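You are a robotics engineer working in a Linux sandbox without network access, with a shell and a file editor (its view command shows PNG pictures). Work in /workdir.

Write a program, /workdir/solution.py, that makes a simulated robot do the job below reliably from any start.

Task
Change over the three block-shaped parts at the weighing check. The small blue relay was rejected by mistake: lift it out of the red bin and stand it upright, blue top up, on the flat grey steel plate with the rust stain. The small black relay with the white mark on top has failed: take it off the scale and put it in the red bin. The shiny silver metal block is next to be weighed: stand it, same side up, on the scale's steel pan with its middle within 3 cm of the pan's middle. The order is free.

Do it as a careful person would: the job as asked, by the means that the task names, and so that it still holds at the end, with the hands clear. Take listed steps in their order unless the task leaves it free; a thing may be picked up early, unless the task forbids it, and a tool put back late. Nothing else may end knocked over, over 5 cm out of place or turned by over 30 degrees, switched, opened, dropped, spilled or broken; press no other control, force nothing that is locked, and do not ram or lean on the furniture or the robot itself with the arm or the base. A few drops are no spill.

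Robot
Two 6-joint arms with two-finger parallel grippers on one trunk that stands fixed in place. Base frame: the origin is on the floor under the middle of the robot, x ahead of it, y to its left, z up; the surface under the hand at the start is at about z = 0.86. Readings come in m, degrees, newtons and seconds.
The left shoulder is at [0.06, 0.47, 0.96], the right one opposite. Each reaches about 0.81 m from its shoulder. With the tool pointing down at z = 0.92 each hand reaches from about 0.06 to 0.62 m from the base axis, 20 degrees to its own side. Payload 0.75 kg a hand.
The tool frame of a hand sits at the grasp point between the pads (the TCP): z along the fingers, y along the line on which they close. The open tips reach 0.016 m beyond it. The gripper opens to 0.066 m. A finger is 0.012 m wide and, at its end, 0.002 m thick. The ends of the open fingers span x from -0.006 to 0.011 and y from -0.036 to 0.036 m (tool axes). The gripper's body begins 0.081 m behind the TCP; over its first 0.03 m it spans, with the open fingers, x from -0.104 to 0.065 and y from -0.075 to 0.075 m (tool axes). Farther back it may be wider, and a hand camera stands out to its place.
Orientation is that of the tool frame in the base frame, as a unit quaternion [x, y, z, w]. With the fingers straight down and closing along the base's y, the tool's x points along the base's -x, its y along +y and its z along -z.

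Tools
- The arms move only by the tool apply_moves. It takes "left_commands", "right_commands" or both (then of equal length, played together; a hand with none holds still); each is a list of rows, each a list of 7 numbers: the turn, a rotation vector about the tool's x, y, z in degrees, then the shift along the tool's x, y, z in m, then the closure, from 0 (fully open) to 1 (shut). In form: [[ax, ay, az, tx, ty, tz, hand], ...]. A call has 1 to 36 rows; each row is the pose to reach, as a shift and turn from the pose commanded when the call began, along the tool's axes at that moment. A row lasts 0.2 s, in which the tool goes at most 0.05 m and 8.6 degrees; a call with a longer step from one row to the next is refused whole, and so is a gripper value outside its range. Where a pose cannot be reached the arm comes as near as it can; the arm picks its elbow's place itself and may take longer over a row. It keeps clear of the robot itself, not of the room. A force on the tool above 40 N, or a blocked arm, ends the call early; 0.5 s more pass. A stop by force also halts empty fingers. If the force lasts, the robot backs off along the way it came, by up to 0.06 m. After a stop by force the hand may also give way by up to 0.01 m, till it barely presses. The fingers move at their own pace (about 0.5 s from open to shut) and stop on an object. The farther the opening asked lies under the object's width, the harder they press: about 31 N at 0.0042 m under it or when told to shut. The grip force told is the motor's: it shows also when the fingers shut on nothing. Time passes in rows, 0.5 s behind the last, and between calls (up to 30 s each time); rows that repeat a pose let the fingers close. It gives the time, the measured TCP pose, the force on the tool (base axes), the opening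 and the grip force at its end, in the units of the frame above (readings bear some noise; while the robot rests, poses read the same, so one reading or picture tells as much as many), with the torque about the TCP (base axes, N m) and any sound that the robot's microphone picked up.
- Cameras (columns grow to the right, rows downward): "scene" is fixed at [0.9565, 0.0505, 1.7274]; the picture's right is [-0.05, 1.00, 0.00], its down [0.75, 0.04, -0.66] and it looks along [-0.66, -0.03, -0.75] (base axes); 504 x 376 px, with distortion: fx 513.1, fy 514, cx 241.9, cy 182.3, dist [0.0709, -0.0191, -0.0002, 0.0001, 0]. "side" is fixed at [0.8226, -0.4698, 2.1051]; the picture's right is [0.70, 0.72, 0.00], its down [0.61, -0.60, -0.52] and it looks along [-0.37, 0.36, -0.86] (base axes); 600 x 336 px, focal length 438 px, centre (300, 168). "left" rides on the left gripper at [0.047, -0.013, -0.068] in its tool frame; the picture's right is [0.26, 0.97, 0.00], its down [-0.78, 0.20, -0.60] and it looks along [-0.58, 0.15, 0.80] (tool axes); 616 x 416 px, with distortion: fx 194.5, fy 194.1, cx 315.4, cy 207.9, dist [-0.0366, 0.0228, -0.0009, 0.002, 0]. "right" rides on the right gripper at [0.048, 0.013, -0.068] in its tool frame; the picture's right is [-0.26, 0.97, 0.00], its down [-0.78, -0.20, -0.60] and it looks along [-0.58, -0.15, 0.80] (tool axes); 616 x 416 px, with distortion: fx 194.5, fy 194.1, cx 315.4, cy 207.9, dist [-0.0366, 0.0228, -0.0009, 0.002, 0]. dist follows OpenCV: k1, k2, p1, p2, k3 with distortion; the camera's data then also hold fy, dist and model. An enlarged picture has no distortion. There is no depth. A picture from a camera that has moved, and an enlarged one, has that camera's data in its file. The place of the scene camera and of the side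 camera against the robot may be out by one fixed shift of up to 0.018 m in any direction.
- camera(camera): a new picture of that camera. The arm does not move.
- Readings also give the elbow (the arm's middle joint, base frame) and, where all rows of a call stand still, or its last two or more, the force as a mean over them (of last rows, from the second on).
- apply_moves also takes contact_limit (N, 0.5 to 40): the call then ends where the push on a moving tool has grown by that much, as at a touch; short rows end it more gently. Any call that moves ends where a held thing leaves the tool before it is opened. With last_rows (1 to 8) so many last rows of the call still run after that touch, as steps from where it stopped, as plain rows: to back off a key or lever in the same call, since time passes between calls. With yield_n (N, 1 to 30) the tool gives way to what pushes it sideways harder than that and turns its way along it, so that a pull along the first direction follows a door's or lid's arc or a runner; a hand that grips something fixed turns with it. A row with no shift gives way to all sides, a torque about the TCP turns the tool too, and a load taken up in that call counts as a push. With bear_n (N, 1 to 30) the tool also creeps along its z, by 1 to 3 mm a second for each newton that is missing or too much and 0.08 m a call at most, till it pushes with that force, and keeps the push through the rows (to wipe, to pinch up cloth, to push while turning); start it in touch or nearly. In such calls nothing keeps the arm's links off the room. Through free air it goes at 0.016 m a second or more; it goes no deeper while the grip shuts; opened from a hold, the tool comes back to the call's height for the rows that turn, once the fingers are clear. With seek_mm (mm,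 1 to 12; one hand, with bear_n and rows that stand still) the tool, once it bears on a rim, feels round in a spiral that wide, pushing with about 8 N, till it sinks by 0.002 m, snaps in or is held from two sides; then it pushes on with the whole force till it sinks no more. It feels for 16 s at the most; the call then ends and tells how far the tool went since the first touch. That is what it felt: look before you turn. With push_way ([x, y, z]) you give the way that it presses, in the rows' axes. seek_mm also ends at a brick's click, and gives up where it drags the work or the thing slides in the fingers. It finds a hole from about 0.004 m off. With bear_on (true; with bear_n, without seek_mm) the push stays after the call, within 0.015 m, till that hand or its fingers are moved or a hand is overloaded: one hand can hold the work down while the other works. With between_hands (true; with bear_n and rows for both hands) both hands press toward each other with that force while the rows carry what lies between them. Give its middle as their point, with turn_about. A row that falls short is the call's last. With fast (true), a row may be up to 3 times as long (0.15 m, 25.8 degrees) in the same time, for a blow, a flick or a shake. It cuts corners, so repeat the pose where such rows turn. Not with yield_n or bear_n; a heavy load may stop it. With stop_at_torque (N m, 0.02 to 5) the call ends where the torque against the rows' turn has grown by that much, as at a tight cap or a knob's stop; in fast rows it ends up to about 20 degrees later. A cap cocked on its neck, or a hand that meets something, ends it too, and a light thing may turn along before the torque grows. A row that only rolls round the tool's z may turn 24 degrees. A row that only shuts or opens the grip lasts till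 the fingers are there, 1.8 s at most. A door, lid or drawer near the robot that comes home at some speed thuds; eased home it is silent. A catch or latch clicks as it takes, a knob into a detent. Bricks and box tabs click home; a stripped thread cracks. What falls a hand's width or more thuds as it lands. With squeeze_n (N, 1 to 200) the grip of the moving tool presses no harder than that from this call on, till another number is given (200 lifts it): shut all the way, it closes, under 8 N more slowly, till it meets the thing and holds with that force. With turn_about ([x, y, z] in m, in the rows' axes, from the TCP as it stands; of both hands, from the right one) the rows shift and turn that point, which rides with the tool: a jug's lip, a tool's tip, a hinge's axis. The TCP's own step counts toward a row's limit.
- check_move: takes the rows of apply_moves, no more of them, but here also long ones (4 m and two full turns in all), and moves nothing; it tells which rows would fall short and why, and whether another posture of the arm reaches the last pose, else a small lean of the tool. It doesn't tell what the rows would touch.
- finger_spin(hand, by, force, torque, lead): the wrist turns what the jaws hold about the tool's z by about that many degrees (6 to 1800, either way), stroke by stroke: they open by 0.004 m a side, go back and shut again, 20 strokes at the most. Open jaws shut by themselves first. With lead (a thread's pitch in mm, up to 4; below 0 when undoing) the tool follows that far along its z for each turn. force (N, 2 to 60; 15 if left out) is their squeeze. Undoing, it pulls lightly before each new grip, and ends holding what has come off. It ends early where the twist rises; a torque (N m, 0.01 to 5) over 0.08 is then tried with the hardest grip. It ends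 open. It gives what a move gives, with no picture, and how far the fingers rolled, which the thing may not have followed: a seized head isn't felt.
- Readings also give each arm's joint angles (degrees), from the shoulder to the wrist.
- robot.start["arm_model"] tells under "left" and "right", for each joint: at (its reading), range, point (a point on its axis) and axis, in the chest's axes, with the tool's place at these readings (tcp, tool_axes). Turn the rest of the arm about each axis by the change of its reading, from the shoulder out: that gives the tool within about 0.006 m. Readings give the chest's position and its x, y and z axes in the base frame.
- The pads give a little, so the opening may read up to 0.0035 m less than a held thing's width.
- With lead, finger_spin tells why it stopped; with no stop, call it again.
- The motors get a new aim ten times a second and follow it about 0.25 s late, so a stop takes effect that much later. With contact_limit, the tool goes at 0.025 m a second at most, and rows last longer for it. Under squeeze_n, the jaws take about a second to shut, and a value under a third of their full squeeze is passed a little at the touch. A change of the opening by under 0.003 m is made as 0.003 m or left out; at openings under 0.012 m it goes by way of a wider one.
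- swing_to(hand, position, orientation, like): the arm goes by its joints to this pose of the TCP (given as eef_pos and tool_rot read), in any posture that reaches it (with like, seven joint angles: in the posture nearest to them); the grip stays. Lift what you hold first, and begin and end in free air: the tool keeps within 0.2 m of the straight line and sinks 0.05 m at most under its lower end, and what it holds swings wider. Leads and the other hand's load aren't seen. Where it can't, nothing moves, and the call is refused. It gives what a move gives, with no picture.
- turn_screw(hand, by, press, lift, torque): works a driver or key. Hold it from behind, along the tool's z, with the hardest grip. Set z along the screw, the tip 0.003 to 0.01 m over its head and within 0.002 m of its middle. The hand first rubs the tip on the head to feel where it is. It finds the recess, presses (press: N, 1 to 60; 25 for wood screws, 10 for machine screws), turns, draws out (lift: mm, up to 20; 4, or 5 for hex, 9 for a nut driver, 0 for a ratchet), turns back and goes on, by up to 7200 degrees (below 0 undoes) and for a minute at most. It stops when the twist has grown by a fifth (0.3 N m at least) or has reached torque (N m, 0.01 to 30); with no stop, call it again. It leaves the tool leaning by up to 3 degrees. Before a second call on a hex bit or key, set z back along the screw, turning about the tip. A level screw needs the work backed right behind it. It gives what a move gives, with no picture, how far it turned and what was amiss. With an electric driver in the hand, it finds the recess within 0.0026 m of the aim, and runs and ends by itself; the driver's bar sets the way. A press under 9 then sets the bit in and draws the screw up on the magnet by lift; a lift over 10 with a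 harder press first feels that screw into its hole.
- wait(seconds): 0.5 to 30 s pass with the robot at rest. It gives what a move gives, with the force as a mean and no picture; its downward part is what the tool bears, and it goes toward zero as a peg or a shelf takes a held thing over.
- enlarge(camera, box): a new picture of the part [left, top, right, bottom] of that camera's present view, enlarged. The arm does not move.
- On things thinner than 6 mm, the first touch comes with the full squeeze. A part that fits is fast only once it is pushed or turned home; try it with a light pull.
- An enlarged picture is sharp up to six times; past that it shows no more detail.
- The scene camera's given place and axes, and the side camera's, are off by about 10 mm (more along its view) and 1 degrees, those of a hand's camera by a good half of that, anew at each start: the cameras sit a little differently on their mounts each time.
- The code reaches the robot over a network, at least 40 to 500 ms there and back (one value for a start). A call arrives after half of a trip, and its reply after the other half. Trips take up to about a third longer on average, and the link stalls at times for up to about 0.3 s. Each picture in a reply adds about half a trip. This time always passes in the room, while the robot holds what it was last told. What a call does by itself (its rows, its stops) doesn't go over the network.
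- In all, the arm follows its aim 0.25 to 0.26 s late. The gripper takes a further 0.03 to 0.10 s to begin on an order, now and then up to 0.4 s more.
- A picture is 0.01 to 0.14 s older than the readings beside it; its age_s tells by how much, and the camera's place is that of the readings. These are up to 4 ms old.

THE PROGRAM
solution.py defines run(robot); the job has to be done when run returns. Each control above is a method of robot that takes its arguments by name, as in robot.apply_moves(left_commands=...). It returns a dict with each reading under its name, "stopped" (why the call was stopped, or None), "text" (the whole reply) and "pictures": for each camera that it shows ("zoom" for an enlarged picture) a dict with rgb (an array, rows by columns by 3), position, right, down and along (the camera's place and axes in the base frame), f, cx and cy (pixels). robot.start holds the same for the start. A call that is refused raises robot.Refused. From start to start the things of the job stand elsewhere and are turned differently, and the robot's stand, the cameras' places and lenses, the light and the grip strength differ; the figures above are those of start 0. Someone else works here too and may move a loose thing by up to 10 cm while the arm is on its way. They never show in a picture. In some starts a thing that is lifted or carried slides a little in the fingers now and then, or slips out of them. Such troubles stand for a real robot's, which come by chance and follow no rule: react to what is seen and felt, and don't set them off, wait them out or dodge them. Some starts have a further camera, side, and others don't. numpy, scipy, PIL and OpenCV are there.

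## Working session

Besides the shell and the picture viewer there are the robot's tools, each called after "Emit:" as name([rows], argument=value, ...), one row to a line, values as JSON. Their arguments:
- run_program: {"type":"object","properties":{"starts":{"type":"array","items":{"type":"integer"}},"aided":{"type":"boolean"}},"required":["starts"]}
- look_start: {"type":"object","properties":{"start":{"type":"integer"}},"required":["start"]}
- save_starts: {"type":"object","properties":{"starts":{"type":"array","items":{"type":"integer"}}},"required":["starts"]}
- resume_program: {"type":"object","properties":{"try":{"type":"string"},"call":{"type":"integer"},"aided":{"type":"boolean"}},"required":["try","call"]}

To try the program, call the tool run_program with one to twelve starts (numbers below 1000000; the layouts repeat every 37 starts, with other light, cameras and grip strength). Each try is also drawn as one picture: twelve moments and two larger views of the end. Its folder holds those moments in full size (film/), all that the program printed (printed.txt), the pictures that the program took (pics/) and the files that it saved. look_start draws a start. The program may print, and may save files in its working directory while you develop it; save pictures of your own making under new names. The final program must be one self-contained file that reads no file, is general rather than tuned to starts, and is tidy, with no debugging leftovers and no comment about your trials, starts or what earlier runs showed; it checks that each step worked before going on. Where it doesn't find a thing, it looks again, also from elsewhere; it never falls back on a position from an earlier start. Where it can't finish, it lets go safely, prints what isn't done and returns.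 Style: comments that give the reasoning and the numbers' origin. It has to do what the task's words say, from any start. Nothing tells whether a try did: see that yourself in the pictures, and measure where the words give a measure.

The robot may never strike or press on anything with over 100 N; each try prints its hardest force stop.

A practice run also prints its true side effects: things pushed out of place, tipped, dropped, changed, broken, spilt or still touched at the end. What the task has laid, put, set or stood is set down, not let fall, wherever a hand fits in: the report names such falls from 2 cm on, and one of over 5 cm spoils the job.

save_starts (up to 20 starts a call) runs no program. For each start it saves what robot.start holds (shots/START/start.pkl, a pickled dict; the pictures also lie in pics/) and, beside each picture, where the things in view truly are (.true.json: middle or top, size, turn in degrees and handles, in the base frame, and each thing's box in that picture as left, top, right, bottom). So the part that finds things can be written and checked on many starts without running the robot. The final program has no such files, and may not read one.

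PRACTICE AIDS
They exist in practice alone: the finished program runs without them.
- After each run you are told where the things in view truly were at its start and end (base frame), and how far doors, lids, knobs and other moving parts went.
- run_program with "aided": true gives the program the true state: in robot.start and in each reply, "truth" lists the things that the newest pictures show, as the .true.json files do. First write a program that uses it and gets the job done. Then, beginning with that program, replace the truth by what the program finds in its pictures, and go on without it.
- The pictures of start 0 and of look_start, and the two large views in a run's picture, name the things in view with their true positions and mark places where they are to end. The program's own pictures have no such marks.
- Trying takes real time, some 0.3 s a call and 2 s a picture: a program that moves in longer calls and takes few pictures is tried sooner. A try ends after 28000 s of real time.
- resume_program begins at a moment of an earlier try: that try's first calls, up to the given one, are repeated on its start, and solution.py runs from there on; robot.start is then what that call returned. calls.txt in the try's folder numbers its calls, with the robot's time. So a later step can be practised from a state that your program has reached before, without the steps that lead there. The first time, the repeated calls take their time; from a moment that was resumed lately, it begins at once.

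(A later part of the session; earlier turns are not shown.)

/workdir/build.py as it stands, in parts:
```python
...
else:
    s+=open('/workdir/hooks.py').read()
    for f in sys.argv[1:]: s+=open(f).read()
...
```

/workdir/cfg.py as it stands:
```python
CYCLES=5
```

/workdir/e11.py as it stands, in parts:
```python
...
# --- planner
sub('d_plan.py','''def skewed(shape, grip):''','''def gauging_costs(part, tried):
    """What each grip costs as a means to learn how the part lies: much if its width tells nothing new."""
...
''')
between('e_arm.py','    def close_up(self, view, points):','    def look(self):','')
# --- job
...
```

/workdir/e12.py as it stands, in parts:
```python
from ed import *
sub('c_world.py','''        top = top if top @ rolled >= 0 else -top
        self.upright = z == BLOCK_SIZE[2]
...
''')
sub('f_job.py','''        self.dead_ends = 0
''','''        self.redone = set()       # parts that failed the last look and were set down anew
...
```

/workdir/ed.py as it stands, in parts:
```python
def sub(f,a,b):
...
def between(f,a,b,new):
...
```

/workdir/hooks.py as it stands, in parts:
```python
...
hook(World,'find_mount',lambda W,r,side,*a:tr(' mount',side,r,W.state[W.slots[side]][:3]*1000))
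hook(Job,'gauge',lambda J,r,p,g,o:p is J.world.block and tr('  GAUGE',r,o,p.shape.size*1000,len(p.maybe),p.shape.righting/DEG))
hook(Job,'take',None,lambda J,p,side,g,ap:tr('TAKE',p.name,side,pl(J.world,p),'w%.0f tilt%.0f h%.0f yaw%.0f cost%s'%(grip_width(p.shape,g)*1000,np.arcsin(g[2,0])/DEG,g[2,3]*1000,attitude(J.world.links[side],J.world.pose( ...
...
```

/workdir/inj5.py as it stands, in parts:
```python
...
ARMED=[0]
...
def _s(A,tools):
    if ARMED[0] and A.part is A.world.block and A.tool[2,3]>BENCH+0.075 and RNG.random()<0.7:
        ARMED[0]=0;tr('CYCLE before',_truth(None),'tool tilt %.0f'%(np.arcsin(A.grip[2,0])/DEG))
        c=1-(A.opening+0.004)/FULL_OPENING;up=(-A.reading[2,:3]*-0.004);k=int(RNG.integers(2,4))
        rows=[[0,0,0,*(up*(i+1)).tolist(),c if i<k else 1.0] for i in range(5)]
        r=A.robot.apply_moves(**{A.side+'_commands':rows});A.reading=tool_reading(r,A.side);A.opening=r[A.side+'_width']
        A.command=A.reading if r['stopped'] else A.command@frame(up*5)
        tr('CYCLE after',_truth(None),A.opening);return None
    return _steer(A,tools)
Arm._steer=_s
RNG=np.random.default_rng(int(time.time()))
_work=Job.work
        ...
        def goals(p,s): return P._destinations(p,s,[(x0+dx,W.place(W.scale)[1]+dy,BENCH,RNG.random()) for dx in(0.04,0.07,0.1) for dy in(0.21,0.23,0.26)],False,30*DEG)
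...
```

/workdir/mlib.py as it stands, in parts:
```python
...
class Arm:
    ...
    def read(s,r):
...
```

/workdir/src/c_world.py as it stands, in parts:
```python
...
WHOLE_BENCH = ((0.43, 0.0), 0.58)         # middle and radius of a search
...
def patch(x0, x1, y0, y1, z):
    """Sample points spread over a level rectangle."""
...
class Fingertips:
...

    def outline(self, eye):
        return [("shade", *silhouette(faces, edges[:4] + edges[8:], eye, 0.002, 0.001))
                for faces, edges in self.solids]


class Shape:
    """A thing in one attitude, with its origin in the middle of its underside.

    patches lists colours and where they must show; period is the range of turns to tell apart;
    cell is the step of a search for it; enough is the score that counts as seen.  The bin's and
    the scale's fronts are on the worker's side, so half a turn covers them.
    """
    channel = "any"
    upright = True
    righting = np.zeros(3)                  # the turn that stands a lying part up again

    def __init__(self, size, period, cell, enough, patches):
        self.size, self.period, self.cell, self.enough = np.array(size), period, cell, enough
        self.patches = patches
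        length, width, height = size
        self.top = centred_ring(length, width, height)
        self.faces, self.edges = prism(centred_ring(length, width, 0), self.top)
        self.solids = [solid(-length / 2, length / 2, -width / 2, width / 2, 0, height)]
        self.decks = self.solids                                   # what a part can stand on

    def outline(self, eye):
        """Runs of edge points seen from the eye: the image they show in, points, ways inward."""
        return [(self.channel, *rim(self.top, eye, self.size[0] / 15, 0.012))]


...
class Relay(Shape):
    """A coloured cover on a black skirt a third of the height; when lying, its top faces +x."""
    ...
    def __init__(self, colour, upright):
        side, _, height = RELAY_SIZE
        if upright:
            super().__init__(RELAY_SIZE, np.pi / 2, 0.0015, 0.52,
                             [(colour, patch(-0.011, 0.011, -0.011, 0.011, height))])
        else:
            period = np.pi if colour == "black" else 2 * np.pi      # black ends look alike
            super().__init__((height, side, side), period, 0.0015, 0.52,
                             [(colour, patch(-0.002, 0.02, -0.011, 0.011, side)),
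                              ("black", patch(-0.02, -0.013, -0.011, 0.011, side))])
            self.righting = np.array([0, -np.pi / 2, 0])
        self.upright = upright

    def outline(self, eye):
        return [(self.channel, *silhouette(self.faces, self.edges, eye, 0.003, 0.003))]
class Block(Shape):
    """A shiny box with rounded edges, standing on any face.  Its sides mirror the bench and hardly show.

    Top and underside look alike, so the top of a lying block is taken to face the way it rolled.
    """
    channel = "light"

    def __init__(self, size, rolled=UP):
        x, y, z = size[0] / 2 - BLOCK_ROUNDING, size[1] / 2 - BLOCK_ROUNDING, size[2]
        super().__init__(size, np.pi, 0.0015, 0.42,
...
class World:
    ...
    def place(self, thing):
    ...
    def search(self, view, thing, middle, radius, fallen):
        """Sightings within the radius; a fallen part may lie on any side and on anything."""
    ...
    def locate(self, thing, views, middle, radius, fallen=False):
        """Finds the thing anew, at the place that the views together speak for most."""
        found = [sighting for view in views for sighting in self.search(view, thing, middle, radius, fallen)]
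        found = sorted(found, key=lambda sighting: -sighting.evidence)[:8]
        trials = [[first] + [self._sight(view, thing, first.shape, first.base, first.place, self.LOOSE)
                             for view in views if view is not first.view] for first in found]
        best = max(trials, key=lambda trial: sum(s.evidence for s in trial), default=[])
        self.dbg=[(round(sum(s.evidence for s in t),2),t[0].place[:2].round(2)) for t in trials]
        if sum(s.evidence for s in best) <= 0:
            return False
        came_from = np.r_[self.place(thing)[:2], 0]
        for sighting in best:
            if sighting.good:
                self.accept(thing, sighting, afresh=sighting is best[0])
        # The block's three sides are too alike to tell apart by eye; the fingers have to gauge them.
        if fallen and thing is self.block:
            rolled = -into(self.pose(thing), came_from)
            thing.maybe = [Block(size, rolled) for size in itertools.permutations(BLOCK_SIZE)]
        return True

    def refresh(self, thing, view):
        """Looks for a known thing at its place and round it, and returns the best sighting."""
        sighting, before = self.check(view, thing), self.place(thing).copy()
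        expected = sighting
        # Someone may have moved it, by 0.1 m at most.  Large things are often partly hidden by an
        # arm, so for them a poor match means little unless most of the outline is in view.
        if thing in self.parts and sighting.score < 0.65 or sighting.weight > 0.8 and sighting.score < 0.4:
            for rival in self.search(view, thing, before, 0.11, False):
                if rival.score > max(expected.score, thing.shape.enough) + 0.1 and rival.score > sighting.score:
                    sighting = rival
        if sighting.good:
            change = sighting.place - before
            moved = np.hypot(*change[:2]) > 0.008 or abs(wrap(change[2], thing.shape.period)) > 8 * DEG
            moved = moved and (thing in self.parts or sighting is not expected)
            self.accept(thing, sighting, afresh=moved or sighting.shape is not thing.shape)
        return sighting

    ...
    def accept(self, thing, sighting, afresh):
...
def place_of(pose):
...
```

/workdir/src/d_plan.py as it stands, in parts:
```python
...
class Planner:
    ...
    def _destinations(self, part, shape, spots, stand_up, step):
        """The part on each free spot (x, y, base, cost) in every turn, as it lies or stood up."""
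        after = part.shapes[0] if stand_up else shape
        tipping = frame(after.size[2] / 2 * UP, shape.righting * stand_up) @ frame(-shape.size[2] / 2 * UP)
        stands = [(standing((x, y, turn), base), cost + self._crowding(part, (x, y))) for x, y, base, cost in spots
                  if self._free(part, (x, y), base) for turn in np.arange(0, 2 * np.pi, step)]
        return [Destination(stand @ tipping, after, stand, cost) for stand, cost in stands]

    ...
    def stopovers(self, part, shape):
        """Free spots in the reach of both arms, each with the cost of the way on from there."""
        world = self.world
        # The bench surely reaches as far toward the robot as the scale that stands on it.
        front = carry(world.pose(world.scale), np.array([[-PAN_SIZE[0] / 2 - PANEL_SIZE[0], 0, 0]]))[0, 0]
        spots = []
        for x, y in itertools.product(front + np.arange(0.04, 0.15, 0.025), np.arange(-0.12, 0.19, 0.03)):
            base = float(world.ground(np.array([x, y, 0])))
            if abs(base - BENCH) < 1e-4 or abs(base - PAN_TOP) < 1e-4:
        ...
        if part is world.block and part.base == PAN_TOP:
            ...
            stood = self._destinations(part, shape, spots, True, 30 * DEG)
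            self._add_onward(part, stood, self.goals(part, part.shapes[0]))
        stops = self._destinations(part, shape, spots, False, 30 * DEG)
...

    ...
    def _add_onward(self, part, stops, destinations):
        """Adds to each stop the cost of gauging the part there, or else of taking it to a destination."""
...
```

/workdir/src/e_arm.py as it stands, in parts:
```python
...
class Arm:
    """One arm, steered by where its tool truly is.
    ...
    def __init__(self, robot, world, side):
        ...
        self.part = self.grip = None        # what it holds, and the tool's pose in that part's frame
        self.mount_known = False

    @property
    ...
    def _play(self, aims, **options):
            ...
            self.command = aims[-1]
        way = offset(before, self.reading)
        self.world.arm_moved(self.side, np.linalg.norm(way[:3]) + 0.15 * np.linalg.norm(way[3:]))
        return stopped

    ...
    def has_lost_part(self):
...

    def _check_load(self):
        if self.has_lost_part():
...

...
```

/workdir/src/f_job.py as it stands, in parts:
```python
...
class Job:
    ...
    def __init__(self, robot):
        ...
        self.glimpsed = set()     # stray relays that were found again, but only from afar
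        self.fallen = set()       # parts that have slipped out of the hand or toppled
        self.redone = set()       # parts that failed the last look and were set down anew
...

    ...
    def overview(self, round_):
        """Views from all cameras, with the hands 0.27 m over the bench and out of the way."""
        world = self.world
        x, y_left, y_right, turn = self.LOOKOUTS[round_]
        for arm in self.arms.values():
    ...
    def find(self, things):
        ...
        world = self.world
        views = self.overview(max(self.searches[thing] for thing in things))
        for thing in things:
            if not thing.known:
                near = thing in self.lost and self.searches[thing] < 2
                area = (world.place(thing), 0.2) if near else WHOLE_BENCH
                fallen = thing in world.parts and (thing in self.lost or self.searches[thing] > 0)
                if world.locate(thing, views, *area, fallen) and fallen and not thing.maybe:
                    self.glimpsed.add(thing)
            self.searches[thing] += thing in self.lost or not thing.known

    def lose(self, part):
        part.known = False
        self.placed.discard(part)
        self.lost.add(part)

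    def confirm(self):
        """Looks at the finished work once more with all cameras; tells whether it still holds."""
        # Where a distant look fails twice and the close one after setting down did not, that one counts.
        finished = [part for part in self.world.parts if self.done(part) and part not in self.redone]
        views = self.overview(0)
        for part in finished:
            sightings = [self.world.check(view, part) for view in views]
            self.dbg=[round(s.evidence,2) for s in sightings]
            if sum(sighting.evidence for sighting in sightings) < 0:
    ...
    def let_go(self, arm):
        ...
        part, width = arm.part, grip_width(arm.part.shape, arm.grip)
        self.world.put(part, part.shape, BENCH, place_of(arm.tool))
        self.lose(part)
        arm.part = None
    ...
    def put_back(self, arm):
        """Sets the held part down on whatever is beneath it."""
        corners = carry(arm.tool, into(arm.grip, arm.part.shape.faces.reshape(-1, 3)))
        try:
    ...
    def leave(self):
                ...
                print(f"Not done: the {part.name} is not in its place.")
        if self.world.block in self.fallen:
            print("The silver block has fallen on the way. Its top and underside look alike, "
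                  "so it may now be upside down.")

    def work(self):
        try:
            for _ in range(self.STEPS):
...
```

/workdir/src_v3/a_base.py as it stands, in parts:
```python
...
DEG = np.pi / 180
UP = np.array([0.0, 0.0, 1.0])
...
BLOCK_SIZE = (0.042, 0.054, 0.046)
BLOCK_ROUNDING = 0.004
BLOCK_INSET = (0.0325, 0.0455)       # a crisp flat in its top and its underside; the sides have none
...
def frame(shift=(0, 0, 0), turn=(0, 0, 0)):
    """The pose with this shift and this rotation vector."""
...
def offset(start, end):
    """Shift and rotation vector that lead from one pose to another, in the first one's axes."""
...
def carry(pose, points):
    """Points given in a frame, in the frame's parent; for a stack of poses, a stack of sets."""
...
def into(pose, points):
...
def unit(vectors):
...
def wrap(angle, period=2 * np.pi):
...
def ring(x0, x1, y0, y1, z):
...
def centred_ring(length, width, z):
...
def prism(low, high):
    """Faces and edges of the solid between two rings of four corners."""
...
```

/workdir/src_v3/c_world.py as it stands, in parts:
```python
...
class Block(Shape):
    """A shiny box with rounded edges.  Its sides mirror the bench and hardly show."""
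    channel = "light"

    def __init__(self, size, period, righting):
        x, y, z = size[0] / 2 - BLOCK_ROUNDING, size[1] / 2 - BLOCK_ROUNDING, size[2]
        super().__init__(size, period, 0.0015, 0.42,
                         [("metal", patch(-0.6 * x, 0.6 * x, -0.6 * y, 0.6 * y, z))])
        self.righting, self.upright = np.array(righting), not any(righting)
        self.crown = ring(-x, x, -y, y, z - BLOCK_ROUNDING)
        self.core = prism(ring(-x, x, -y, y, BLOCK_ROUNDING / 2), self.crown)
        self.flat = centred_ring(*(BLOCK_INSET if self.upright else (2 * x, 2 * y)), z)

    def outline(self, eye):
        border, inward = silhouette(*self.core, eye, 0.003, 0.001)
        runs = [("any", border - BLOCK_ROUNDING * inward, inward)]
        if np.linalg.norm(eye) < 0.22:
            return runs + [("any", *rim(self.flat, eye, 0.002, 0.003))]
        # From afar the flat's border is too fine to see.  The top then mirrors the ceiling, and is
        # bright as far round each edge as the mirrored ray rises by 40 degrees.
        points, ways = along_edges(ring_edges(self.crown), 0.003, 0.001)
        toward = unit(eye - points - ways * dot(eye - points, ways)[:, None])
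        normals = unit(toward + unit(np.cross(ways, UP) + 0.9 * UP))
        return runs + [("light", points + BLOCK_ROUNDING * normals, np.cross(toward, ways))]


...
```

```bash
cd /workdir; for s in 121 114; do echo == $s; awk '/CYCLE/{f=1} f' runs/025_start$s/trace.txt | grep "CYCLE\|GAUGE\|MISHAP\|locate\|CONFIRM F" | sed 's/silver block//; s/\[(.*//' | cut -c1-110; done; grep -B12 -A8 "blue relay is not where" runs/025_start114/trace.txt | cut -c1-150
```

```text
== 121
219 CYCLE before ([267, 51, 944], -58.0, 0) tool tilt -10
220 CYCLE after ([267, 51, 883], -58.0, 0) 0.0
220 MISHAP the  has slipped out
229  locate  True (260,54,122) z860 [42. 54. 46.]?6 
246   GAUGE True 0.041 [42. 54. 46.] 2 [0. 0. 0.]
272   GAUGE True 0.0541 [42. 54. 46.] 0 [0. 0. 0.]
301   GAUGE True 0.041 [42. 54. 46.] 0 [0. 0. 0.]
323 CYCLE end ([446, -160, 933], -59.0, 0) True
334   GAUGE True 0.041 [42. 54. 46.] 0 [0. 0. 0.]
364   GAUGE True 0.041 [42. 54. 46.] 0 [0. 0. 0.]
366 CYCLE before ([268, 50, 942], 2.0, 0) tool tilt -10
367 CYCLE after ([269, 50, 883], 2.0, 0) 0.0
367 MISHAP the  has slipped out
377  locate  True (259,51,-0) z860 [42. 54. 46.]?6 
390   GAUGE True 0.041 [42. 54. 46.] 2 [0. 0. 0.]
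416   GAUGE True 0.0541 [42. 54. 46.] 0 [0. 0. 0.]
444   GAUGE True 0.041 [42. 54. 46.] 0 [0. 0. 0.]
466 CYCLE end ([446, -160, 933], -59.0, 0) True
477   GAUGE True 0.041 [42. 54. 46.] 0 [0. 0. 0.]
508   GAUGE True 0.041 [42. 54. 46.] 0 [0. 0. 0.]
510 CYCLE before ([269, 52, 940], 1.0, 0) tool tilt -10
511 CYCLE after ([269, 52, 883], 1.0, 0) 0.0
511 MISHAP the  has slipped out
522  locate  True (258,52,179) z860 [42. 54. 46.]?6 
535   GAUGE True 0.041 [42. 54. 46.] 2 [0. 0. 0.]
561   GAUGE True 0.0544 [42. 54. 46.] 0 [0. 0. 0.]
588   GAUGE True 0.041 [42. 54. 46.] 0 [0. 0. 0.]
610 CYCLE end ([448, -160, 933], -59.0, 0) True
621   GAUGE True 0.041 [42. 54. 46.] 0 [0. 0. 0.]
654   GAUGE True 0.041 [42. 54. 46.] 0 [0. 0. 0.]
658 CYCLE before ([330, -22, 959], -9.0, 0) tool tilt -10
659 CYCLE after ([330, -25, 942], -10.0, 0) 0.0406
701 CYCLE end ([445, -161, 933], -27.0, 0) True
741   GAUGE True 0.041 [42. 54. 46.] 0 [0. 0. 0.]
807   GAUGE True 0.041 [42. 54. 46.] 0 [0. 0. 0.]
809 CYCLE before ([266, 54, 937], 1.0, 0) tool tilt -10
810 CYCLE after ([266, 54, 883], 1.0, 0) 0.0
810 MISHAP the  has slipped out
821  locate  True (255,54,-1) z860 [42. 54. 46.]?6 
835   GAUGE True 0.041 [42. 54. 46.] 2 [0. 0. 0.]
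861   GAUGE True 0.0544 [42. 54. 46.] 0 [0. 0. 0.]
889   GAUGE True 0.041 [42. 54. 46.] 0 [0. 0. 0.]
912 CYCLE end ([446, -158, 933], -58.0, 0) True
== 114
201 CYCLE before ([265, -50, 943], -149.0, 0) tool tilt -0
202 CYCLE after ([265, -50, 883], -149.0, 0) 0.0
202 MISHAP the  has slipped out
212  locate  True (267,-51,27) z860 [42. 54. 46.]?6 
225   GAUGE True 0.041 [42. 54. 46.] 2 [0. 0. 0.]
252   GAUGE True 0.0544 [42. 54. 46.] 0 [0. 0. 0.]
282   GAUGE True 0.041 [42. 54. 46.] 0 [0. 0. 0.]
334 CONFIRM False [np.float64(-0.0), np.float64(0.06), np.float64(0.04), np.float64(-0.0)]
346 MISHAP the blue relay is not where it was
356  locate blue relay True (330,54,-3) z860 
363  locate blue relay True (331,53,-0) z860 
390 CYCLE end ([444, -259, 933], -177.0, 0) True
402   GAUGE True 0.041 [42. 54. 46.] 0 [0. 0. 0.]
431   GAUGE True 0.041 [42. 54. 46.] 0 [0. 0. 0.]
434 CYCLE before ([316, -98, 958], -156.0, 0) tool tilt -0
435 CYCLE after ([315, 2, 883], 79.0, 180) 0.0
435 MISHAP the  has slipped out
445  locate  True (317,1,-102) z860 [42. 54. 46.]?6 
457   GAUGE True 0.041 [42. 54. 46.] 2 [0. 0. 0.]
485   GAUGE True 0.0544 [42. 54. 46.] 0 [0. 0. 0.]
506 CYCLE end ([446, -261, 933], 28.0, 180) True
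518   GAUGE True 0.0413 [42. 54. 46.] 0 [0. 0. 0.]
548   GAUGE True 0.041 [42. 54. 46.] 0 [0. 0. 0.]
551 CYCLE before ([308, -85, 960], 49.0, 180) tool tilt 0
552 CYCLE after ([356, -36, 883], -168.0, 0) 0.0
552 MISHAP the  has slipped out
563  locate  True (358,-37,11) z860 [42. 54. 46.]?6 
577   GAUGE True 0.0541 [46. 54. 42.] 2 [127.3   0.  127.3]
606   GAUGE True 0.041 [42. 54. 46.] 0 [0. 0. 0.]
635   GAUGE True 0.041 [42. 54. 46.] 0 [0. 0. 0.]
657 CYCLE end ([443, -258, 933], -148.0, 0) True
669   GAUGE True 0.041 [42. 54. 46.] 0 [0. 0. 0.]
703   GAUGE True 0.041 [42. 54. 46.] 0 [0. 0. 0.]
707 CYCLE before ([330, -124, 961], -133.0, 0) tool tilt -0
708 CYCLE after ([327, -126, 940], -134.0, 1) 0.041
734 CYCLE end ([441, -261, 933], -163.0, 0) True
746   GAUGE True 0.041 [42. 54. 46.] 0 [0. 0. 0.]
774   GAUGE True 0.041 [42. 54. 46.] 0 [0. 0. 0.]
777 CYCLE before ([313, -74, 959], -131.0, 0) tool tilt -0
778 CYCLE after ([313, -74, 883], -131.0, 0) 0.0
778 MISHAP the  has slipped out
789  locate  True (315,-76,47) z860 [42. 54. 46.]?6 
803   GAUGE True 0.041 [42. 54. 46.] 2 [0. 0. 0.]
830   GAUGE True 0.0541 [42. 54. 46.] 0 [0. 0. 0.]
851 CYCLE end ([444, -259, 933], -149.0, 0) True
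307   refresh blue relay left True m0.88 c1.00 s1.00 (305,171,-90) z870
311   refresh steel plate left False m0.09 c1.00 s0.57 (330,57,30) z860
311   refresh blue relay left True m0.73 c1.00 s0.89 (306,171,-90) z870
312   fingers 0 -> 27.2 24.9
312 DELIVER blue relay left (array([330.,  57., 870.]), 0, np.float64(0.6))
321   touch [25.6, -0.0] dz -10.9 Fz [5.0, 5.2, 9.3]
325   refresh blue relay left True m0.56 c0.75 s1.00 (327,53,0) z870
333   afresh steel plate left 0.65 (306,173,86) z860
334 CONFIRM False [np.float64(-0.0), np.float64(0.06), np.float64(0.04), np.float64(-0.0)]
334 TAKE blue relay left (327,53,0) z870 w27 tilt-5 h27 yaw0 cost[0.1]
342   refresh blue relay left True m0.65 c0.75 s1.00 (328,53,1) z870
346   refresh blue relay left False m0.39 c0.28 s0.97 (328,53,1) z870
346 MISHAP the blue relay is not where it was
346 FIND ['blue relay']
356   afresh blue relay scene 0.62 (328,53,-11) z860
356  locate blue relay True (330,54,-3) z860 [(0.28, (33, 5)), (0.26, (33, 5)), (0.26, (33, 5)), (0.26, (33, 5)), (0.26, (33, 5)), (0.26, (33, 5)), (-
356 TAKE blue relay left (330,54,-3) z860 w27 tilt-5 h27 yaw-3 cost[0.6]
363   afresh blue relay left 0.73 (331,53,-0) z860
363  locate blue relay True (331,53,-0) z860 [(0.2, (33, 5)), (0.18, (33, 5))]
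363   refresh blue relay left True m0.72 c1.00 s1.00 (331,53,-0) z860
367   refresh blue relay left True m0.55 c1.00 s0.91 (331,53,0) z860
```

```bash
cd /workdir; grep -n "steel plate" runs/025_start114/trace.txt | cut -c1-130 | head -20; awk '$1>=272 && $1<=307' runs/025_start114/trace.txt | cut -c1-130; grep -c "afresh steel plate\|afresh red bin\|afresh scale" runs/0{15,16,17,18,19,20,21,22,23,24,25}*/trace.txt | grep -v ":3"
```

```text
1:  0 FIND ['red bin', 'scale', 'steel plate', 'blue relay', 'black relay', 'silver block']
8:  8   afresh steel plate right 0.78 (303,171,87) z860
9:  8  locate steel plate True (305,171,88) z860 [(0.61, (30, 17)), (0.6, (31, 17)), (0.55, (28, 17))]
89:281   afresh steel plate right 0.54 (329,59,31) z860
97:307   refresh steel plate left False m0.14 c1.00 s0.57 (330,57,30) z860
99:311   refresh steel plate left False m0.09 c1.00 s0.57 (330,57,30) z860
105:333   afresh steel plate left 0.65 (306,173,86) z860
277   refresh silver block right True m0.71 c1.00 s1.00 (291,-1,30) z860
281   afresh steel plate right 0.54 (329,59,31) z860
281   refresh silver block right True m0.72 c0.80 s0.89 (291,-0,30) z860
282   fingers 0 -> 41.0 25.4
282   GAUGE True 0.041 [42. 54. 46.] 0 [0. 0. 0.]
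282 DELIVER silver block right (array([ 446., -261.,  910.]), 90, np.float64(0.0))
293   touch [19.6, 0.1] dz -2.3 Fz [3.9, 5.1, 5.2]
297   refresh silver block right True m0.76 c1.00 s1.00 (445,-260,1) z910
297 TAKE blue relay left (305,171,-90) z870 w27 tilt-10 h27 yaw-90 cost[0.2]
307   refresh steel plate left False m0.14 c1.00 s0.57 (330,57,30) z860
307   refresh blue relay left True m0.88 c1.00 s1.00 (305,171,-90) z870
runs/017_start40/trace.txt:5
runs/020_start115/trace.txt:4
runs/024_start118/trace.txt:4
runs/025_start114/trace.txt:7
```

```bash
cd /workdir; for r in 017_start40 020_start115 024_start118 025_start114; do grep -H "afresh steel plate\|afresh red bin\|afresh scale" runs/$r/trace.txt | cut -c6-100; done; python3 ov.py 025_start114 281 333
```

```text
017_start40/trace.txt:  4   afresh red bin scene 0.87 (472,54,-0) z860
017_start40/trace.txt:  4   afresh scale scene 0.89 (428,-256,1) z860
017_start40/trace.txt:  8   afresh steel plate scene 0.46 (295,175,86) z860
017_start40/trace.txt:929   afresh scale left 0.47 (479,-213,79) z860
017_start40/trace.txt:942   afresh scale scene 0.92 (446,-260,0) z860
020_start115/trace.txt:  3   afresh red bin scene 0.92 (500,187,1) z860
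020_start115/trace.txt:  3   afresh scale scene 0.89 (447,-121,0) z860
020_start115/trace.txt:  7   afresh steel plate scene 0.56 (291,351,89) z860
020_start115/trace.txt:143   afresh red bin right 0.88 (511,180,-5) z860
024_start118/trace.txt:  4   afresh red bin scene 0.64 (490,142,-1) z860
024_start118/trace.txt:  4   afresh scale scene 0.89 (439,-162,-0) z860
024_start118/trace.txt:  8   afresh steel plate side 0.57 (276,307,6) z860
024_start118/trace.txt:149   afresh red bin scene 0.75 (495,166,-5) z860
025_start114/trace.txt:  4   afresh red bin scene 0.78 (481,53,-0) z860
025_start114/trace.txt:  4   afresh scale scene 0.89 (439,-260,0) z860
025_start114/trace.txt:  8   afresh steel plate right 0.78 (303,171,87) z860
025_start114/trace.txt:281   afresh steel plate right 0.54 (329,59,31) z860
025_start114/trace.txt:333   afresh steel plate left 0.65 (306,173,86) z860
025_start114/trace.txt:575   afresh red bin right 0.57 (599,93,-90) z860
025_start114/trace.txt:589   afresh red bin right 0.81 (494,50,-0) z860
```

View /workdir/v/a.png

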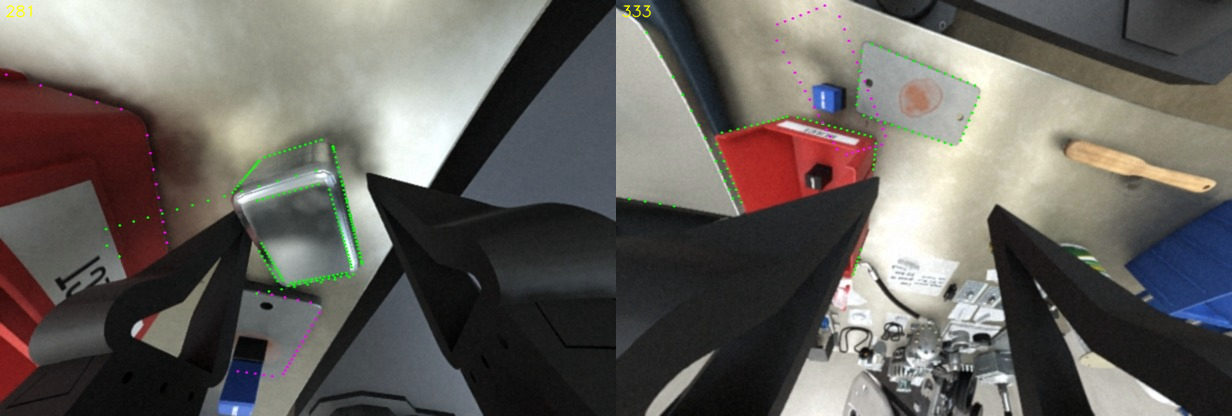

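```bash
cd /workdir; cat > e13.py <<'E'
from ed import *
between('c_world.py','''    """A shiny box with rounded edges,''','    def outline(self, eye):','''    """A shiny box with rounded edges.  Its sides mirror the bench and hardly show.

    It may stand on any face.  Top and underside look alike; the top is the one that faces more
    nearly the given way.
    """
    channel = "light"

    def __init__(self, size, way=UP):
        x, y, z = size[0] / 2 - BLOCK_ROUNDING, size[1] / 2 - BLOCK_ROUNDING, size[2]
        super().__init__(size, np.pi, 0.0015, 0.42,
                         [("metal", patch(-0.6 * x, 0.6 * x, -0.6 * y, 0.6 * y, z))])
        narrow, _, high = (np.eye(3)[size.index(side)] for side in BLOCK_SIZE)
        self.heads = high if high @ way >= 0 else -high        # the way its top faces
        self.upright = self.heads[2] == 1
        self.righting = np.pi / 2 * (narrow if high[2] else np.cross(self.heads, UP))
        self.crown = ring(-x, x, -y, y, z - BLOCK_ROUNDING)
        self.core = prism(ring(-x, x, -y, y, BLOCK_ROUNDING / 2), self.crown)
        self.flat = centred_ring(*(sorted(BLOCK_INSET, reverse=x > y) if high[2] else (2 * x, 2 * y)), z)

    def righted(self):
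        turn = frame(turn=self.righting)[:3, :3].round()
        return Block(tuple(np.abs(turn) @ self.size), turn @ self.heads)

''')
sub('c_world.py','''    righting = np.zeros(3)                  # the turn that stands a lying part up again
''','''    righting = np.zeros(3)                  # for a lying part, a quarter turn toward upright
''')
sub('c_world.py','''        self.upright = upright

''','''        self.colour, self.upright = colour, upright

    def righted(self):
        return Relay(self.colour, True)

''')
between('c_world.py','''        came_from = np.r_[self.place(thing)[:2], 0]''','''    def refresh(self''','''        for sighting in best:
            if sighting.good:
                self.accept(thing, sighting, afresh=sighting is best[0])
        return True

    def doubt_block(self, shape, pose, has_fallen):
        """Lists the ways in which the block may lie, found again after it had this shape and pose.

        Its three sides are too alike to tell apart by eye, so the fingers will have to gauge them.
        That leaves open which end is the top.  But a block that falls rolls rather than skids, a
        quarter turn in about its own length.
        """
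        block, now = self.block, self.pose(self.block)
        rolling = np.cross(UP, (now - pose)[:3, 3]) * has_fallen * (np.pi / 2) / BLOCK_SIZE[1]
        way = now[:3, :3].T @ (frame(turn=rolling) @ pose)[:3, :3] @ shape.heads
        block.maybe = [Block(size, way) for size in itertools.permutations(BLOCK_SIZE)]
        block.shape = next(each for each in block.maybe if (each.size == block.shape.size).all())

''')
between('c_world.py','''        # Someone may have moved it, by 0.1 m at most.''','''        if sighting.good:
            change =''','''        # Someone may have moved it, by 0.1 m at most.  Large things are often partly hidden by an
        # arm, so for them a match, poor or good, means little unless most of the outline is in view.
        if thing in self.parts and sighting.score < 0.65 or sighting.weight > 0.8 and sighting.score < 0.4:
            for rival in self.search(view, thing, before, 0.11, False):
                credible = thing in self.parts or rival.weight > 0.8 and abs(wrap(rival.place[2] - before[2])) < 25 * DEG
                if credible and rival.score > max(sighting.score, max(expected.score, thing.shape.enough) + 0.1):
                    sighting = rival
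''')
sub('d_plan.py','after = part.shapes[0] if stand_up else shape','after = shape.righted() if stand_up else shape')
sub('d_plan.py','self._add_onward(part, stood, self.goals(part, part.shapes[0]))','self._add_onward(part, stood, self.goals(part, shape.righted()))')
sub('e_arm.py','''        self.mount_known = False
''','''        self.last_move = np.zeros(3)
        self.mount_known = False
''')
sub('e_arm.py','''        way = offset(before, self.reading)
''','''        way, self.last_move = offset(before, self.reading), (self.reading - before)[:3, 3]
''')
sub('e_arm.py','''    def _check_load(self):''','''    def load_pose(self):
        """Where the held part is, or was when it slipped out: the arm runs on by some 25 mm."""
        overrun = unit(self.last_move) * min(np.linalg.norm(self.last_move), 0.025) * self.has_lost_part()
        return frame(-overrun) @ self.tool @ np.linalg.inv(self.grip)

    def _check_load(self):''')
sub('f_job.py','place_of(arm.tool))\n        self.lose(part)','place_of(arm.load_pose()))\n        self.lose(part)')
sub('f_job.py','corners = carry(arm.tool, into(arm.grip, arm.part.shape.faces.reshape(-1, 3)))','corners = carry(arm.load_pose(), arm.part.shape.faces.reshape(-1, 3))')
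between('f_job.py','''        world = self.world
        views = self.overview(max(''','''    def lose(self''','''        views = self.overview(max(self.searches[thing] for thing in things))
        for thing in things:
            if not thing.known:
                self.seek(thing, views)
            self.searches[thing] += thing in self.lost or not thing.known

    def seek(self, thing, views):
        """Seeks a thing in these views; a part that is not where it belongs may lie in any way."""
        world, shape, pose = self.world, thing.shape, self.world.pose(thing)
        near = thing in self.lost and self.searches[thing] < 2
        astray = thing in world.parts and (thing in self.lost or self.searches[thing] > 0)
        if not world.locate(thing, views, *((pose[:2, 3], 0.2) if near else WHOLE_BENCH), astray) or not astray:
            return
        if thing is world.block:
            world.doubt_block(shape, pose, thing in self.fallen)
            if thing in self.fallen:
                print("The silver block has fallen. Its top and underside look alike, so which is "
                      "which is judged by how far it rolled, and may be wrong.")
        else:
            self.glimpsed.add(thing)
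        self.fallen.discard(thing)

''')
between('f_job.py','''        if self.world.block in self.fallen:
            print("The silver block has fallen on''','''
    def work''','')
sub('f_job.py','# parts that have slipped out of the hand or toppled','# lost parts that have slipped out of the hand or toppled')
E
python3 e13.py; sed -i 's/A.command=A.reading if/A.last_move=np.zeros(3);A.command=A.reading if/; s/A.tool\[2,3\]>BENCH+0.075 and RNG.random()<0.7/A.tool[2,3]>BENCH+0.075 and (np.abs(into(A.world.pose(A.world.scale),A.tool[:3,3])[:2]-(-0.04,0))<(0.205,0.17)).all()/' inj5.py
python3 - <<'E'
s=open('/workdir/inj5.py').read()
s=s.replace("RNG=np.random","_fw=Arm.follow\nArm.follow=lambda A,t,k:_fw(A,t,1 if ARMED[0] and A.part else k)\nRNG=np.random")
s=s.replace("k=int(RNG.integers(2,4))","k=3")
open('/workdir/inj5.py','w').write(s)
s=open('/workdir/hooks.py').read()
s=s.replace("p.shape.righting/DEG","p.shape.heads")
open('/workdir/hooks.py','w').write(s)
E
echo "CYCLES=6" > cfg.py; python3 build.py cfg.py inj5.py; sed -n '/def refresh/,/return sighting/p' src/c_world.py
```

```text
1838 lines
    def refresh(self, thing, view):
        """Looks for a known thing at its place and round it, and returns the best sighting."""
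        sighting, before = self.check(view, thing), self.place(thing).copy()
        expected = sighting
        # Someone may have moved it, by 0.1 m at most.  Large things are often partly hidden by an
        # arm, so for them a match, poor or good, means little unless most of the outline is in view.
        if thing in self.parts and sighting.score < 0.65 or sighting.weight > 0.8 and sighting.score < 0.4:
            for rival in self.search(view, thing, before, 0.11, False):
                credible = thing in self.parts or rival.weight > 0.8 and abs(wrap(rival.place[2] - before[2])) < 25 * DEG
                if credible and rival.score > max(sighting.score, max(expected.score, thing.shape.enough) + 0.1):
                    sighting = rival
        if sighting.good:
            change = sighting.place - before
            moved = np.hypot(*change[:2]) > 0.008 or abs(wrap(change[2], thing.shape.period)) > 8 * DEG
            moved = moved and (thing in self.parts or sighting is not expected)
            self.accept(thing, sighting, afresh=moved or sighting.shape is not thing.shape)
        return sighting
```

Emit:
run_program(starts=[118,43,114], aided=true)

```text
start 118: the program ran to its end; ended at 1749 s after 1215 calls; force stops 0; side effects: none; picture: runs/026_start118/film.png
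truly, at the start (base frame, m): skirted relay middle [0.45, 0.15, 0.887], turned -90.0 degrees; bare steel backing plate middle [0.284, 0.314, 0.865], turned 6.0 degrees; skirted relay middle [0.326, -0.169, 0.933], turned -133.0 degrees; red reject bin middle [0.49, 0.15, 0.922], turned -90.0 degrees; billet alloy block middle [0.31, 0.112, 0.883], turned -18.0 degrees; parts scale pan top [0.445, -0.16, 0.91], turned -180.0 degrees; scale tare key middle [0.265, -0.27, 0.894], slid to -0.0 (shut 0.0, open 0.002); scale power key middle [0.265, -0.22, 0.894], slid to -0.0 (shut 0.0, open 0.002); parts scale middle [0.41, -0.16, 0.885], turned -180.0 degrees
truly, at the end (base frame, m): skirted relay middle [0.283, 0.314, 0.893], turned -119.0 degrees; bare steel backing plate middle [0.284, 0.314, 0.865], turned 6.0 degrees; skirted relay middle [0.46, 0.136, 0.887], turned -90.0 degrees; red reject bin middle [0.49, 0.15, 0.922], turned -90.0 degrees; billet alloy block middle [0.446, -0.158, 0.933], turned 165.0 degrees; parts scale pan top [0.445, -0.16, 0.91], turned -180.0 degrees; scale power key middle [0.265, -0.22, 0.894], slid to -0.0 (shut 0.0, open 0.002); parts scale middle [0.41, -0.16, 0.885], turned -180.0 degrees; scale tare key middle [0.265, -0.27, 0.894], slid to -0.0 (shut 0.0, open 0.002); intake tube middle [0.716, -0.281, 0.911], turned -90.0 degrees
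truly, parts that move: scale tare key slides from 0 (shut) to 2 (open) mm: -0 at the start, -0 to -0 on the way, -0 at the end; scale power key slides from 0 (shut) to 2 (open) mm: -0 at the start, -0 to -0 on the way, -0 at the end; degreaser spray bottle trigger turns from 0 (shut) to 20 (open) degrees: -0 at the start, -0 to -0 on the way, -0 at the end
the silver block has slipped out; trying again
The silver block has fallen. Its top and underside look alike, so which is which is judged by how far it rolled, and may be wrong.
the silver block has slipped out; trying again
The silver block has fallen. Its top and underside look alike, so which is which is judged by how far it rolled, and may be wrong.
the silver block has slipped out; trying again
The silver block has fallen. Its top and underside look alike, so which is which is judged by how far it rolled, and may be wrong.
the silver block has slipped out; trying again
The silver block has fallen. Its top and underside look alike, so which is which is judged by how far it rolled, and may be wrong.
the silver block is not standing where it was set down; trying again
the silver block has slipped out; trying again
The silver block has fallen. Its top and underside look alike, so which is which is judged by how far it rolled, and may be wrong.
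the silver block has slipped out; trying again
The silver block has fallen. Its top and underside look alike, so which is which is judged by how far it rolled, and may be wrong.

start 43: the program ran to its end; ended at 2243 s after 1371 calls; force stops 1, the hardest at 40 N; side effects: none; picture: runs/026_start43/film.png
truly, at the start (base frame, m): skirted relay middle [0.45, 0.15, 0.887], turned -90.0 degrees; bare steel backing plate middle [0.302, 0.34, 0.865], turned -28.0 degrees; skirted relay middle [0.34, -0.21, 0.933], turned -171.0 degrees; red reject bin middle [0.49, 0.15, 0.922], turned -90.0 degrees; billet alloy block middle [0.248, 0.089, 0.883], turned 65.0 degrees; parts scale pan top [0.445, -0.16, 0.91], turned -180.0 degrees; scale tare key middle [0.265, -0.27, 0.894], slid to -0.0 (shut 0.0, open 0.002); scale power key middle [0.265, -0.22, 0.894], slid to -0.0 (shut 0.0, open 0.002); parts scale middle [0.41, -0.16, 0.885], turned -180.0 degrees
truly, at the end (base frame, m): skirted relay middle [0.305, 0.342, 0.893], turned -76.0 degrees; bare steel backing plate middle [0.302, 0.34, 0.865], turned -28.0 degrees; skirted relay middle [0.46, 0.147, 0.887], turned -93.0 degrees; red reject bin middle [0.49, 0.157, 0.922], turned -93.0 degrees; billet alloy block middle [0.447, -0.157, 0.933], turned -14.0 degrees; parts scale pan top [0.445, -0.16, 0.91], turned -180.0 degrees; scale power key middle [0.265, -0.22, 0.894], slid to -0.0 (shut 0.0, open 0.002); parts scale middle [0.41, -0.16, 0.885], turned -180.0 degrees; scale tare key middle [0.265, -0.27, 0.894], slid to -0.0 (shut 0.0, open 0.002)
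truly, parts that move: scale tare key slides from 0 (shut) to 2 (open) mm: -0 at the start, -0 to -0 on the way, -0 at the end; scale power key slides from 0 (shut) to 2 (open) mm: -0 at the start, -0 to -0 on the way, -0 at the end; degreaser spray bottle trigger turns from 0 (shut) to 20 (open) degrees: -0 at the start, -0 to -0 on the way, -0 at the end
the silver block is not as planned for; trying again
the silver block has slipped out; trying again
The silver block has fallen. Its top and underside look alike, so which is which is judged by how far it rolled, and may be wrong.
the silver block has slipped out; trying again
The silver block has fallen. Its top and underside look alike, so which is which is judged by how far it rolled, and may be wrong.
the silver block is not as planned for; trying again
the silver block is not as planned for; trying again
the silver block has slipped out; trying again
The silver block has fallen. Its top and underside look alike, so which is which is judged by how far it rolled, and may be wrong.
the silver block has slipped out; trying again
The silver block has fallen. Its top and underside look alike, so which is which is judged by how far it rolled, and may be wrong.
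the right arm was stopped: stopped in row 1 (right hand): the force on the tool passed its limit at 40 N (the readings are from after the stop); the commanded pose is now the measured one; trying again
the silver block has slipped out; trying again
The silver block has fallen. Its top and underside look alike, so which is which is judged by how far it rolled, and may be wrong.
the silver block has slipped out; trying again
The silver block has fallen. Its top and underside look alike, so which is which is judged by how far it rolled, and may be wrong.
the silver block has slipped out; trying again
The silver block has fallen. Its top and underside look alike, so which is which is judged by how far it rolled, and may be wrong.
the silver block has slipped out; trying again
The silver block has fallen. Its top and underside look alike, so which is which is judged by how far it rolled, and may be wrong.

start 114: the program ran to its end; ended at 1719 s after 1215 calls; force stops 0; side effects: none; picture: runs/026_start114/film.png
truly, at the start (base frame, m): skirted relay middle [0.45, 0.05, 0.887], turned -90.0 degrees; bare steel backing plate middle [0.302, 0.173, 0.865], turned 86.0 degrees; skirted relay middle [0.373, -0.246, 0.933], turned -49.0 degrees; red reject bin middle [0.49, 0.05, 0.922], turned -90.0 degrees; billet alloy block middle [0.33, -0.029, 0.883], turned -164.0 degrees; parts scale pan top [0.445, -0.26, 0.91], turned 180.0 degrees; wire brush middle [0.3, 0.55, 0.88], turned -90.0 degrees; degreaser spray bottle trigger middle [0.535, 0.657, 1.085], turned to -0.0 degrees (shut 0.0, open 20.0); scale power key middle [0.265, -0.32, 0.894], slid to -0.0 (shut 0.0, open 0.002); degreaser spray bottle middle [0.535, 0.62, 0.995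], turned -90.0 degrees; parts scale middle [0.41, -0.26, 0.885], turned 180.0 degrees; scale tare key middle [0.265, -0.37, 0.894], slid to -0.0 (shut 0.0, open 0.002); sponge middle [0.535, 0.46, 0.876]
truly, at the end (base frame, m): skirted relay middle [0.302, 0.171, 0.893], turned 179.0 degrees; bare steel backing plate middle [0.302, 0.173, 0.865], turned 86.0 degrees; skirted relay middle [0.46, 0.037, 0.887], turned -90.0 degrees; red reject bin middle [0.49, 0.05, 0.922], turned -90.0 degrees; billet alloy block middle [0.446, -0.261, 0.933], turned 166.0 degrees; parts scale pan top [0.445, -0.261, 0.91], turned -180.0 degrees; parts scale middle [0.41, -0.261, 0.885], turned -180.0 degrees; scale power key middle [0.265, -0.321, 0.894], slid to -0.0 (shut 0.0, open 0.002); scale tare key middle [0.265, -0.371, 0.894], slid to -0.0 (shut 0.0, open 0.002); wire brush middle [0.3, 0.55, 0.88], turned -90.0 degrees; sponge middle [0.535, 0.46, 0.876]
truly, parts that move: degreaser spray bottle trigger turns from 0 (shut) to 20 (open) degrees: -0 at the start, -0 to -0 on the way, -0 at the end; scale power key slides from 0 (shut) to 2 (open) mm: -0 at the start, -0 to -0 on the way, -0 at the end; scale tare key slides from 0 (shut) to 2 (open) mm: -0 at the start, -0 to -0 on the way, -0 at the end
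the silver block has slipped out; trying again
The silver block has fallen. Its top and underside look alike, so which is which is judged by how far it rolled, and may be wrong.
the silver block has slipped out; trying again
The silver block has fallen. Its top and underside look alike, so which is which is judged by how far it rolled, and may be wrong.
the silver block has slipped out; trying again
The silver block has fallen. Its top and underside look alike, so which is which is judged by how far it rolled, and may be wrong.
the silver block has slipped out; trying again
The silver block has fallen. Its top and underside look alike, so which is which is judged by how far it rolled, and may be wrong.
the silver block has slipped out; trying again
The silver block has fallen. Its top and underside look alike, so which is which is judged by how far it rolled, and may be wrong.
the silver block has toppled; trying again
The silver block has fallen. Its top and underside look alike, so which is which is judged by how far it rolled, and may be wrong.
the silver block has slipped out; trying again
The silver block has fallen. Its top and underside look alike, so which is which is judged by how far it rolled, and may be wrong.
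```

```bash
cd /workdir; cat > cy.py <<'E'
import sys,glob,re,numpy as np
for run in sorted(glob.glob('runs/%s*'%sys.argv[1])):
    print('==',run);o=''
    for l in open(run+'/trace.txt'):
        if 'CYCLE before' in l: b=eval(re.search(r'\(\[.*\)',l)[0]);o='%s z%d t%d %s'%(l.split()[0],b[0][2],b[2],l.split('tool ')[1].strip())
        elif 'CYCLE after' in l: a=eval(re.search(r'\(\[.*\)',l)[0]);o+=' -> d%.0f z%d t%d'%(np.hypot(a[0][0]-b[0][0],a[0][1]-b[0][1]),a[0][2],a[2])+(' HELD' if float(l.split()[-1])>0.02 else '')
        elif 'GAUGE' in l and o:
            m=re.search(r'GAUGE (\w+) (\S+) \[(.*?)\] (\d) \[(.*?)\]',l);h=[int(float(x)) for x in m[5].split()]
            o+=' g%.0f%s'%(float(m[2])*1000,'' if m[1]=='True' else '!')+('' if m[4]!='0' else {1:'U',-1:'I',0:'L'}[h[2]])
        elif 'MISHAP' in l and o: o+=' <'+' '.join(l.split()[5:8])+'@'+l.split()[0]+'>'
        elif 'CYCLE end' in l: e=eval(re.search(r'\(\[.*\)',l)[0]);print(o,'=> z%d t%d'%(e[0][2],e[2]),l.split()[-1]);o=''
    print(o)
E
python3 cy.py 026
```

```text
== runs/026_start114
203 z959 t0 tilt 0 -> d29 z887 t90 <has slipped out@204> g41 g46L g41L => z933 t0 True
367 z960 t0 tilt -0 -> d52 z881 t90 <has slipped out@368> g46 g54L g54L => z933 t0 True
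524 z961 t0 tilt 0 -> d55 z887 t90 <has slipped out@525> g46 g41L g42L => z933 t0 True
695 z959 t0 tilt 0 -> d66 z881 t90 <has slipped out@696> g54 g46L g54L => z933 t0 True
857 z956 t0 tilt 0 -> d64 z887 t90 <has slipped out@858> g46 g41L <has toppled@926> g41 g46L g41L => z933 t0 True
1085 z956 t0 tilt 1 -> d78 z883 t180 <has slipped out@1086> g41 g54I g41I g41L => z933 t0 True

== runs/026_start118
199 z957 t0 tilt -20 -> d38 z887 t90 <has slipped out@200> g41 g46L g41L => z933 t0 True
367 z960 t1 tilt -20 -> d52 z881 t90 <has slipped out@368> g46 g54L g54L => z933 t0 True
532 z960 t0 tilt -10 -> d91 z883 t180 <has slipped out@533> g41 g54I g41I g41L => z933 t0 True
719 z960 t1 tilt -20 -> d64 z887 t90 <has slipped out@720> g46 g41L g41L <is not standing@829> g41 g54U => z933 t0 True
951 z957 t1 tilt -20 -> d73 z881 t90 <has slipped out@952> g46 g54L g54L => z933 t0 True
1111 z958 t0 tilt -20 -> d28 z887 t90 <has slipped out@1112> g41 g46L g41L => z933 t0 True

== runs/026_start43
209 z958 t0 tilt -10 -> d48 z887 t90 <has slipped out@210> g46 g41L g41L => z933 t0 True
378 z959 t0 tilt -10 -> d97 z883 t180 <has slipped out@379> g41 g54I <is not as@460> <is not as@472> g42I g41L => z933 t0 True
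687 z954 t0 tilt -10 -> d70 z887 t90 <has slipped out@688> g41 g46L <was stopped: stopped@761> g41L => z933 t0 True
869 z959 t0 tilt -10 -> d65 z881 t90 <has slipped out@870> g46 g54L g54L => z933 t0 True
1028 z958 t1 tilt -20 -> d76 z887 t90 <has slipped out@1029> g41 g46L g41L <has slipped out@1114> g41 g54U => z933 t0 True
1235 z957 t1 tilt -10 -> d95 z883 t180 <has slipped out@1236> g41 g54I g41I g41L => z933 t0 True
```

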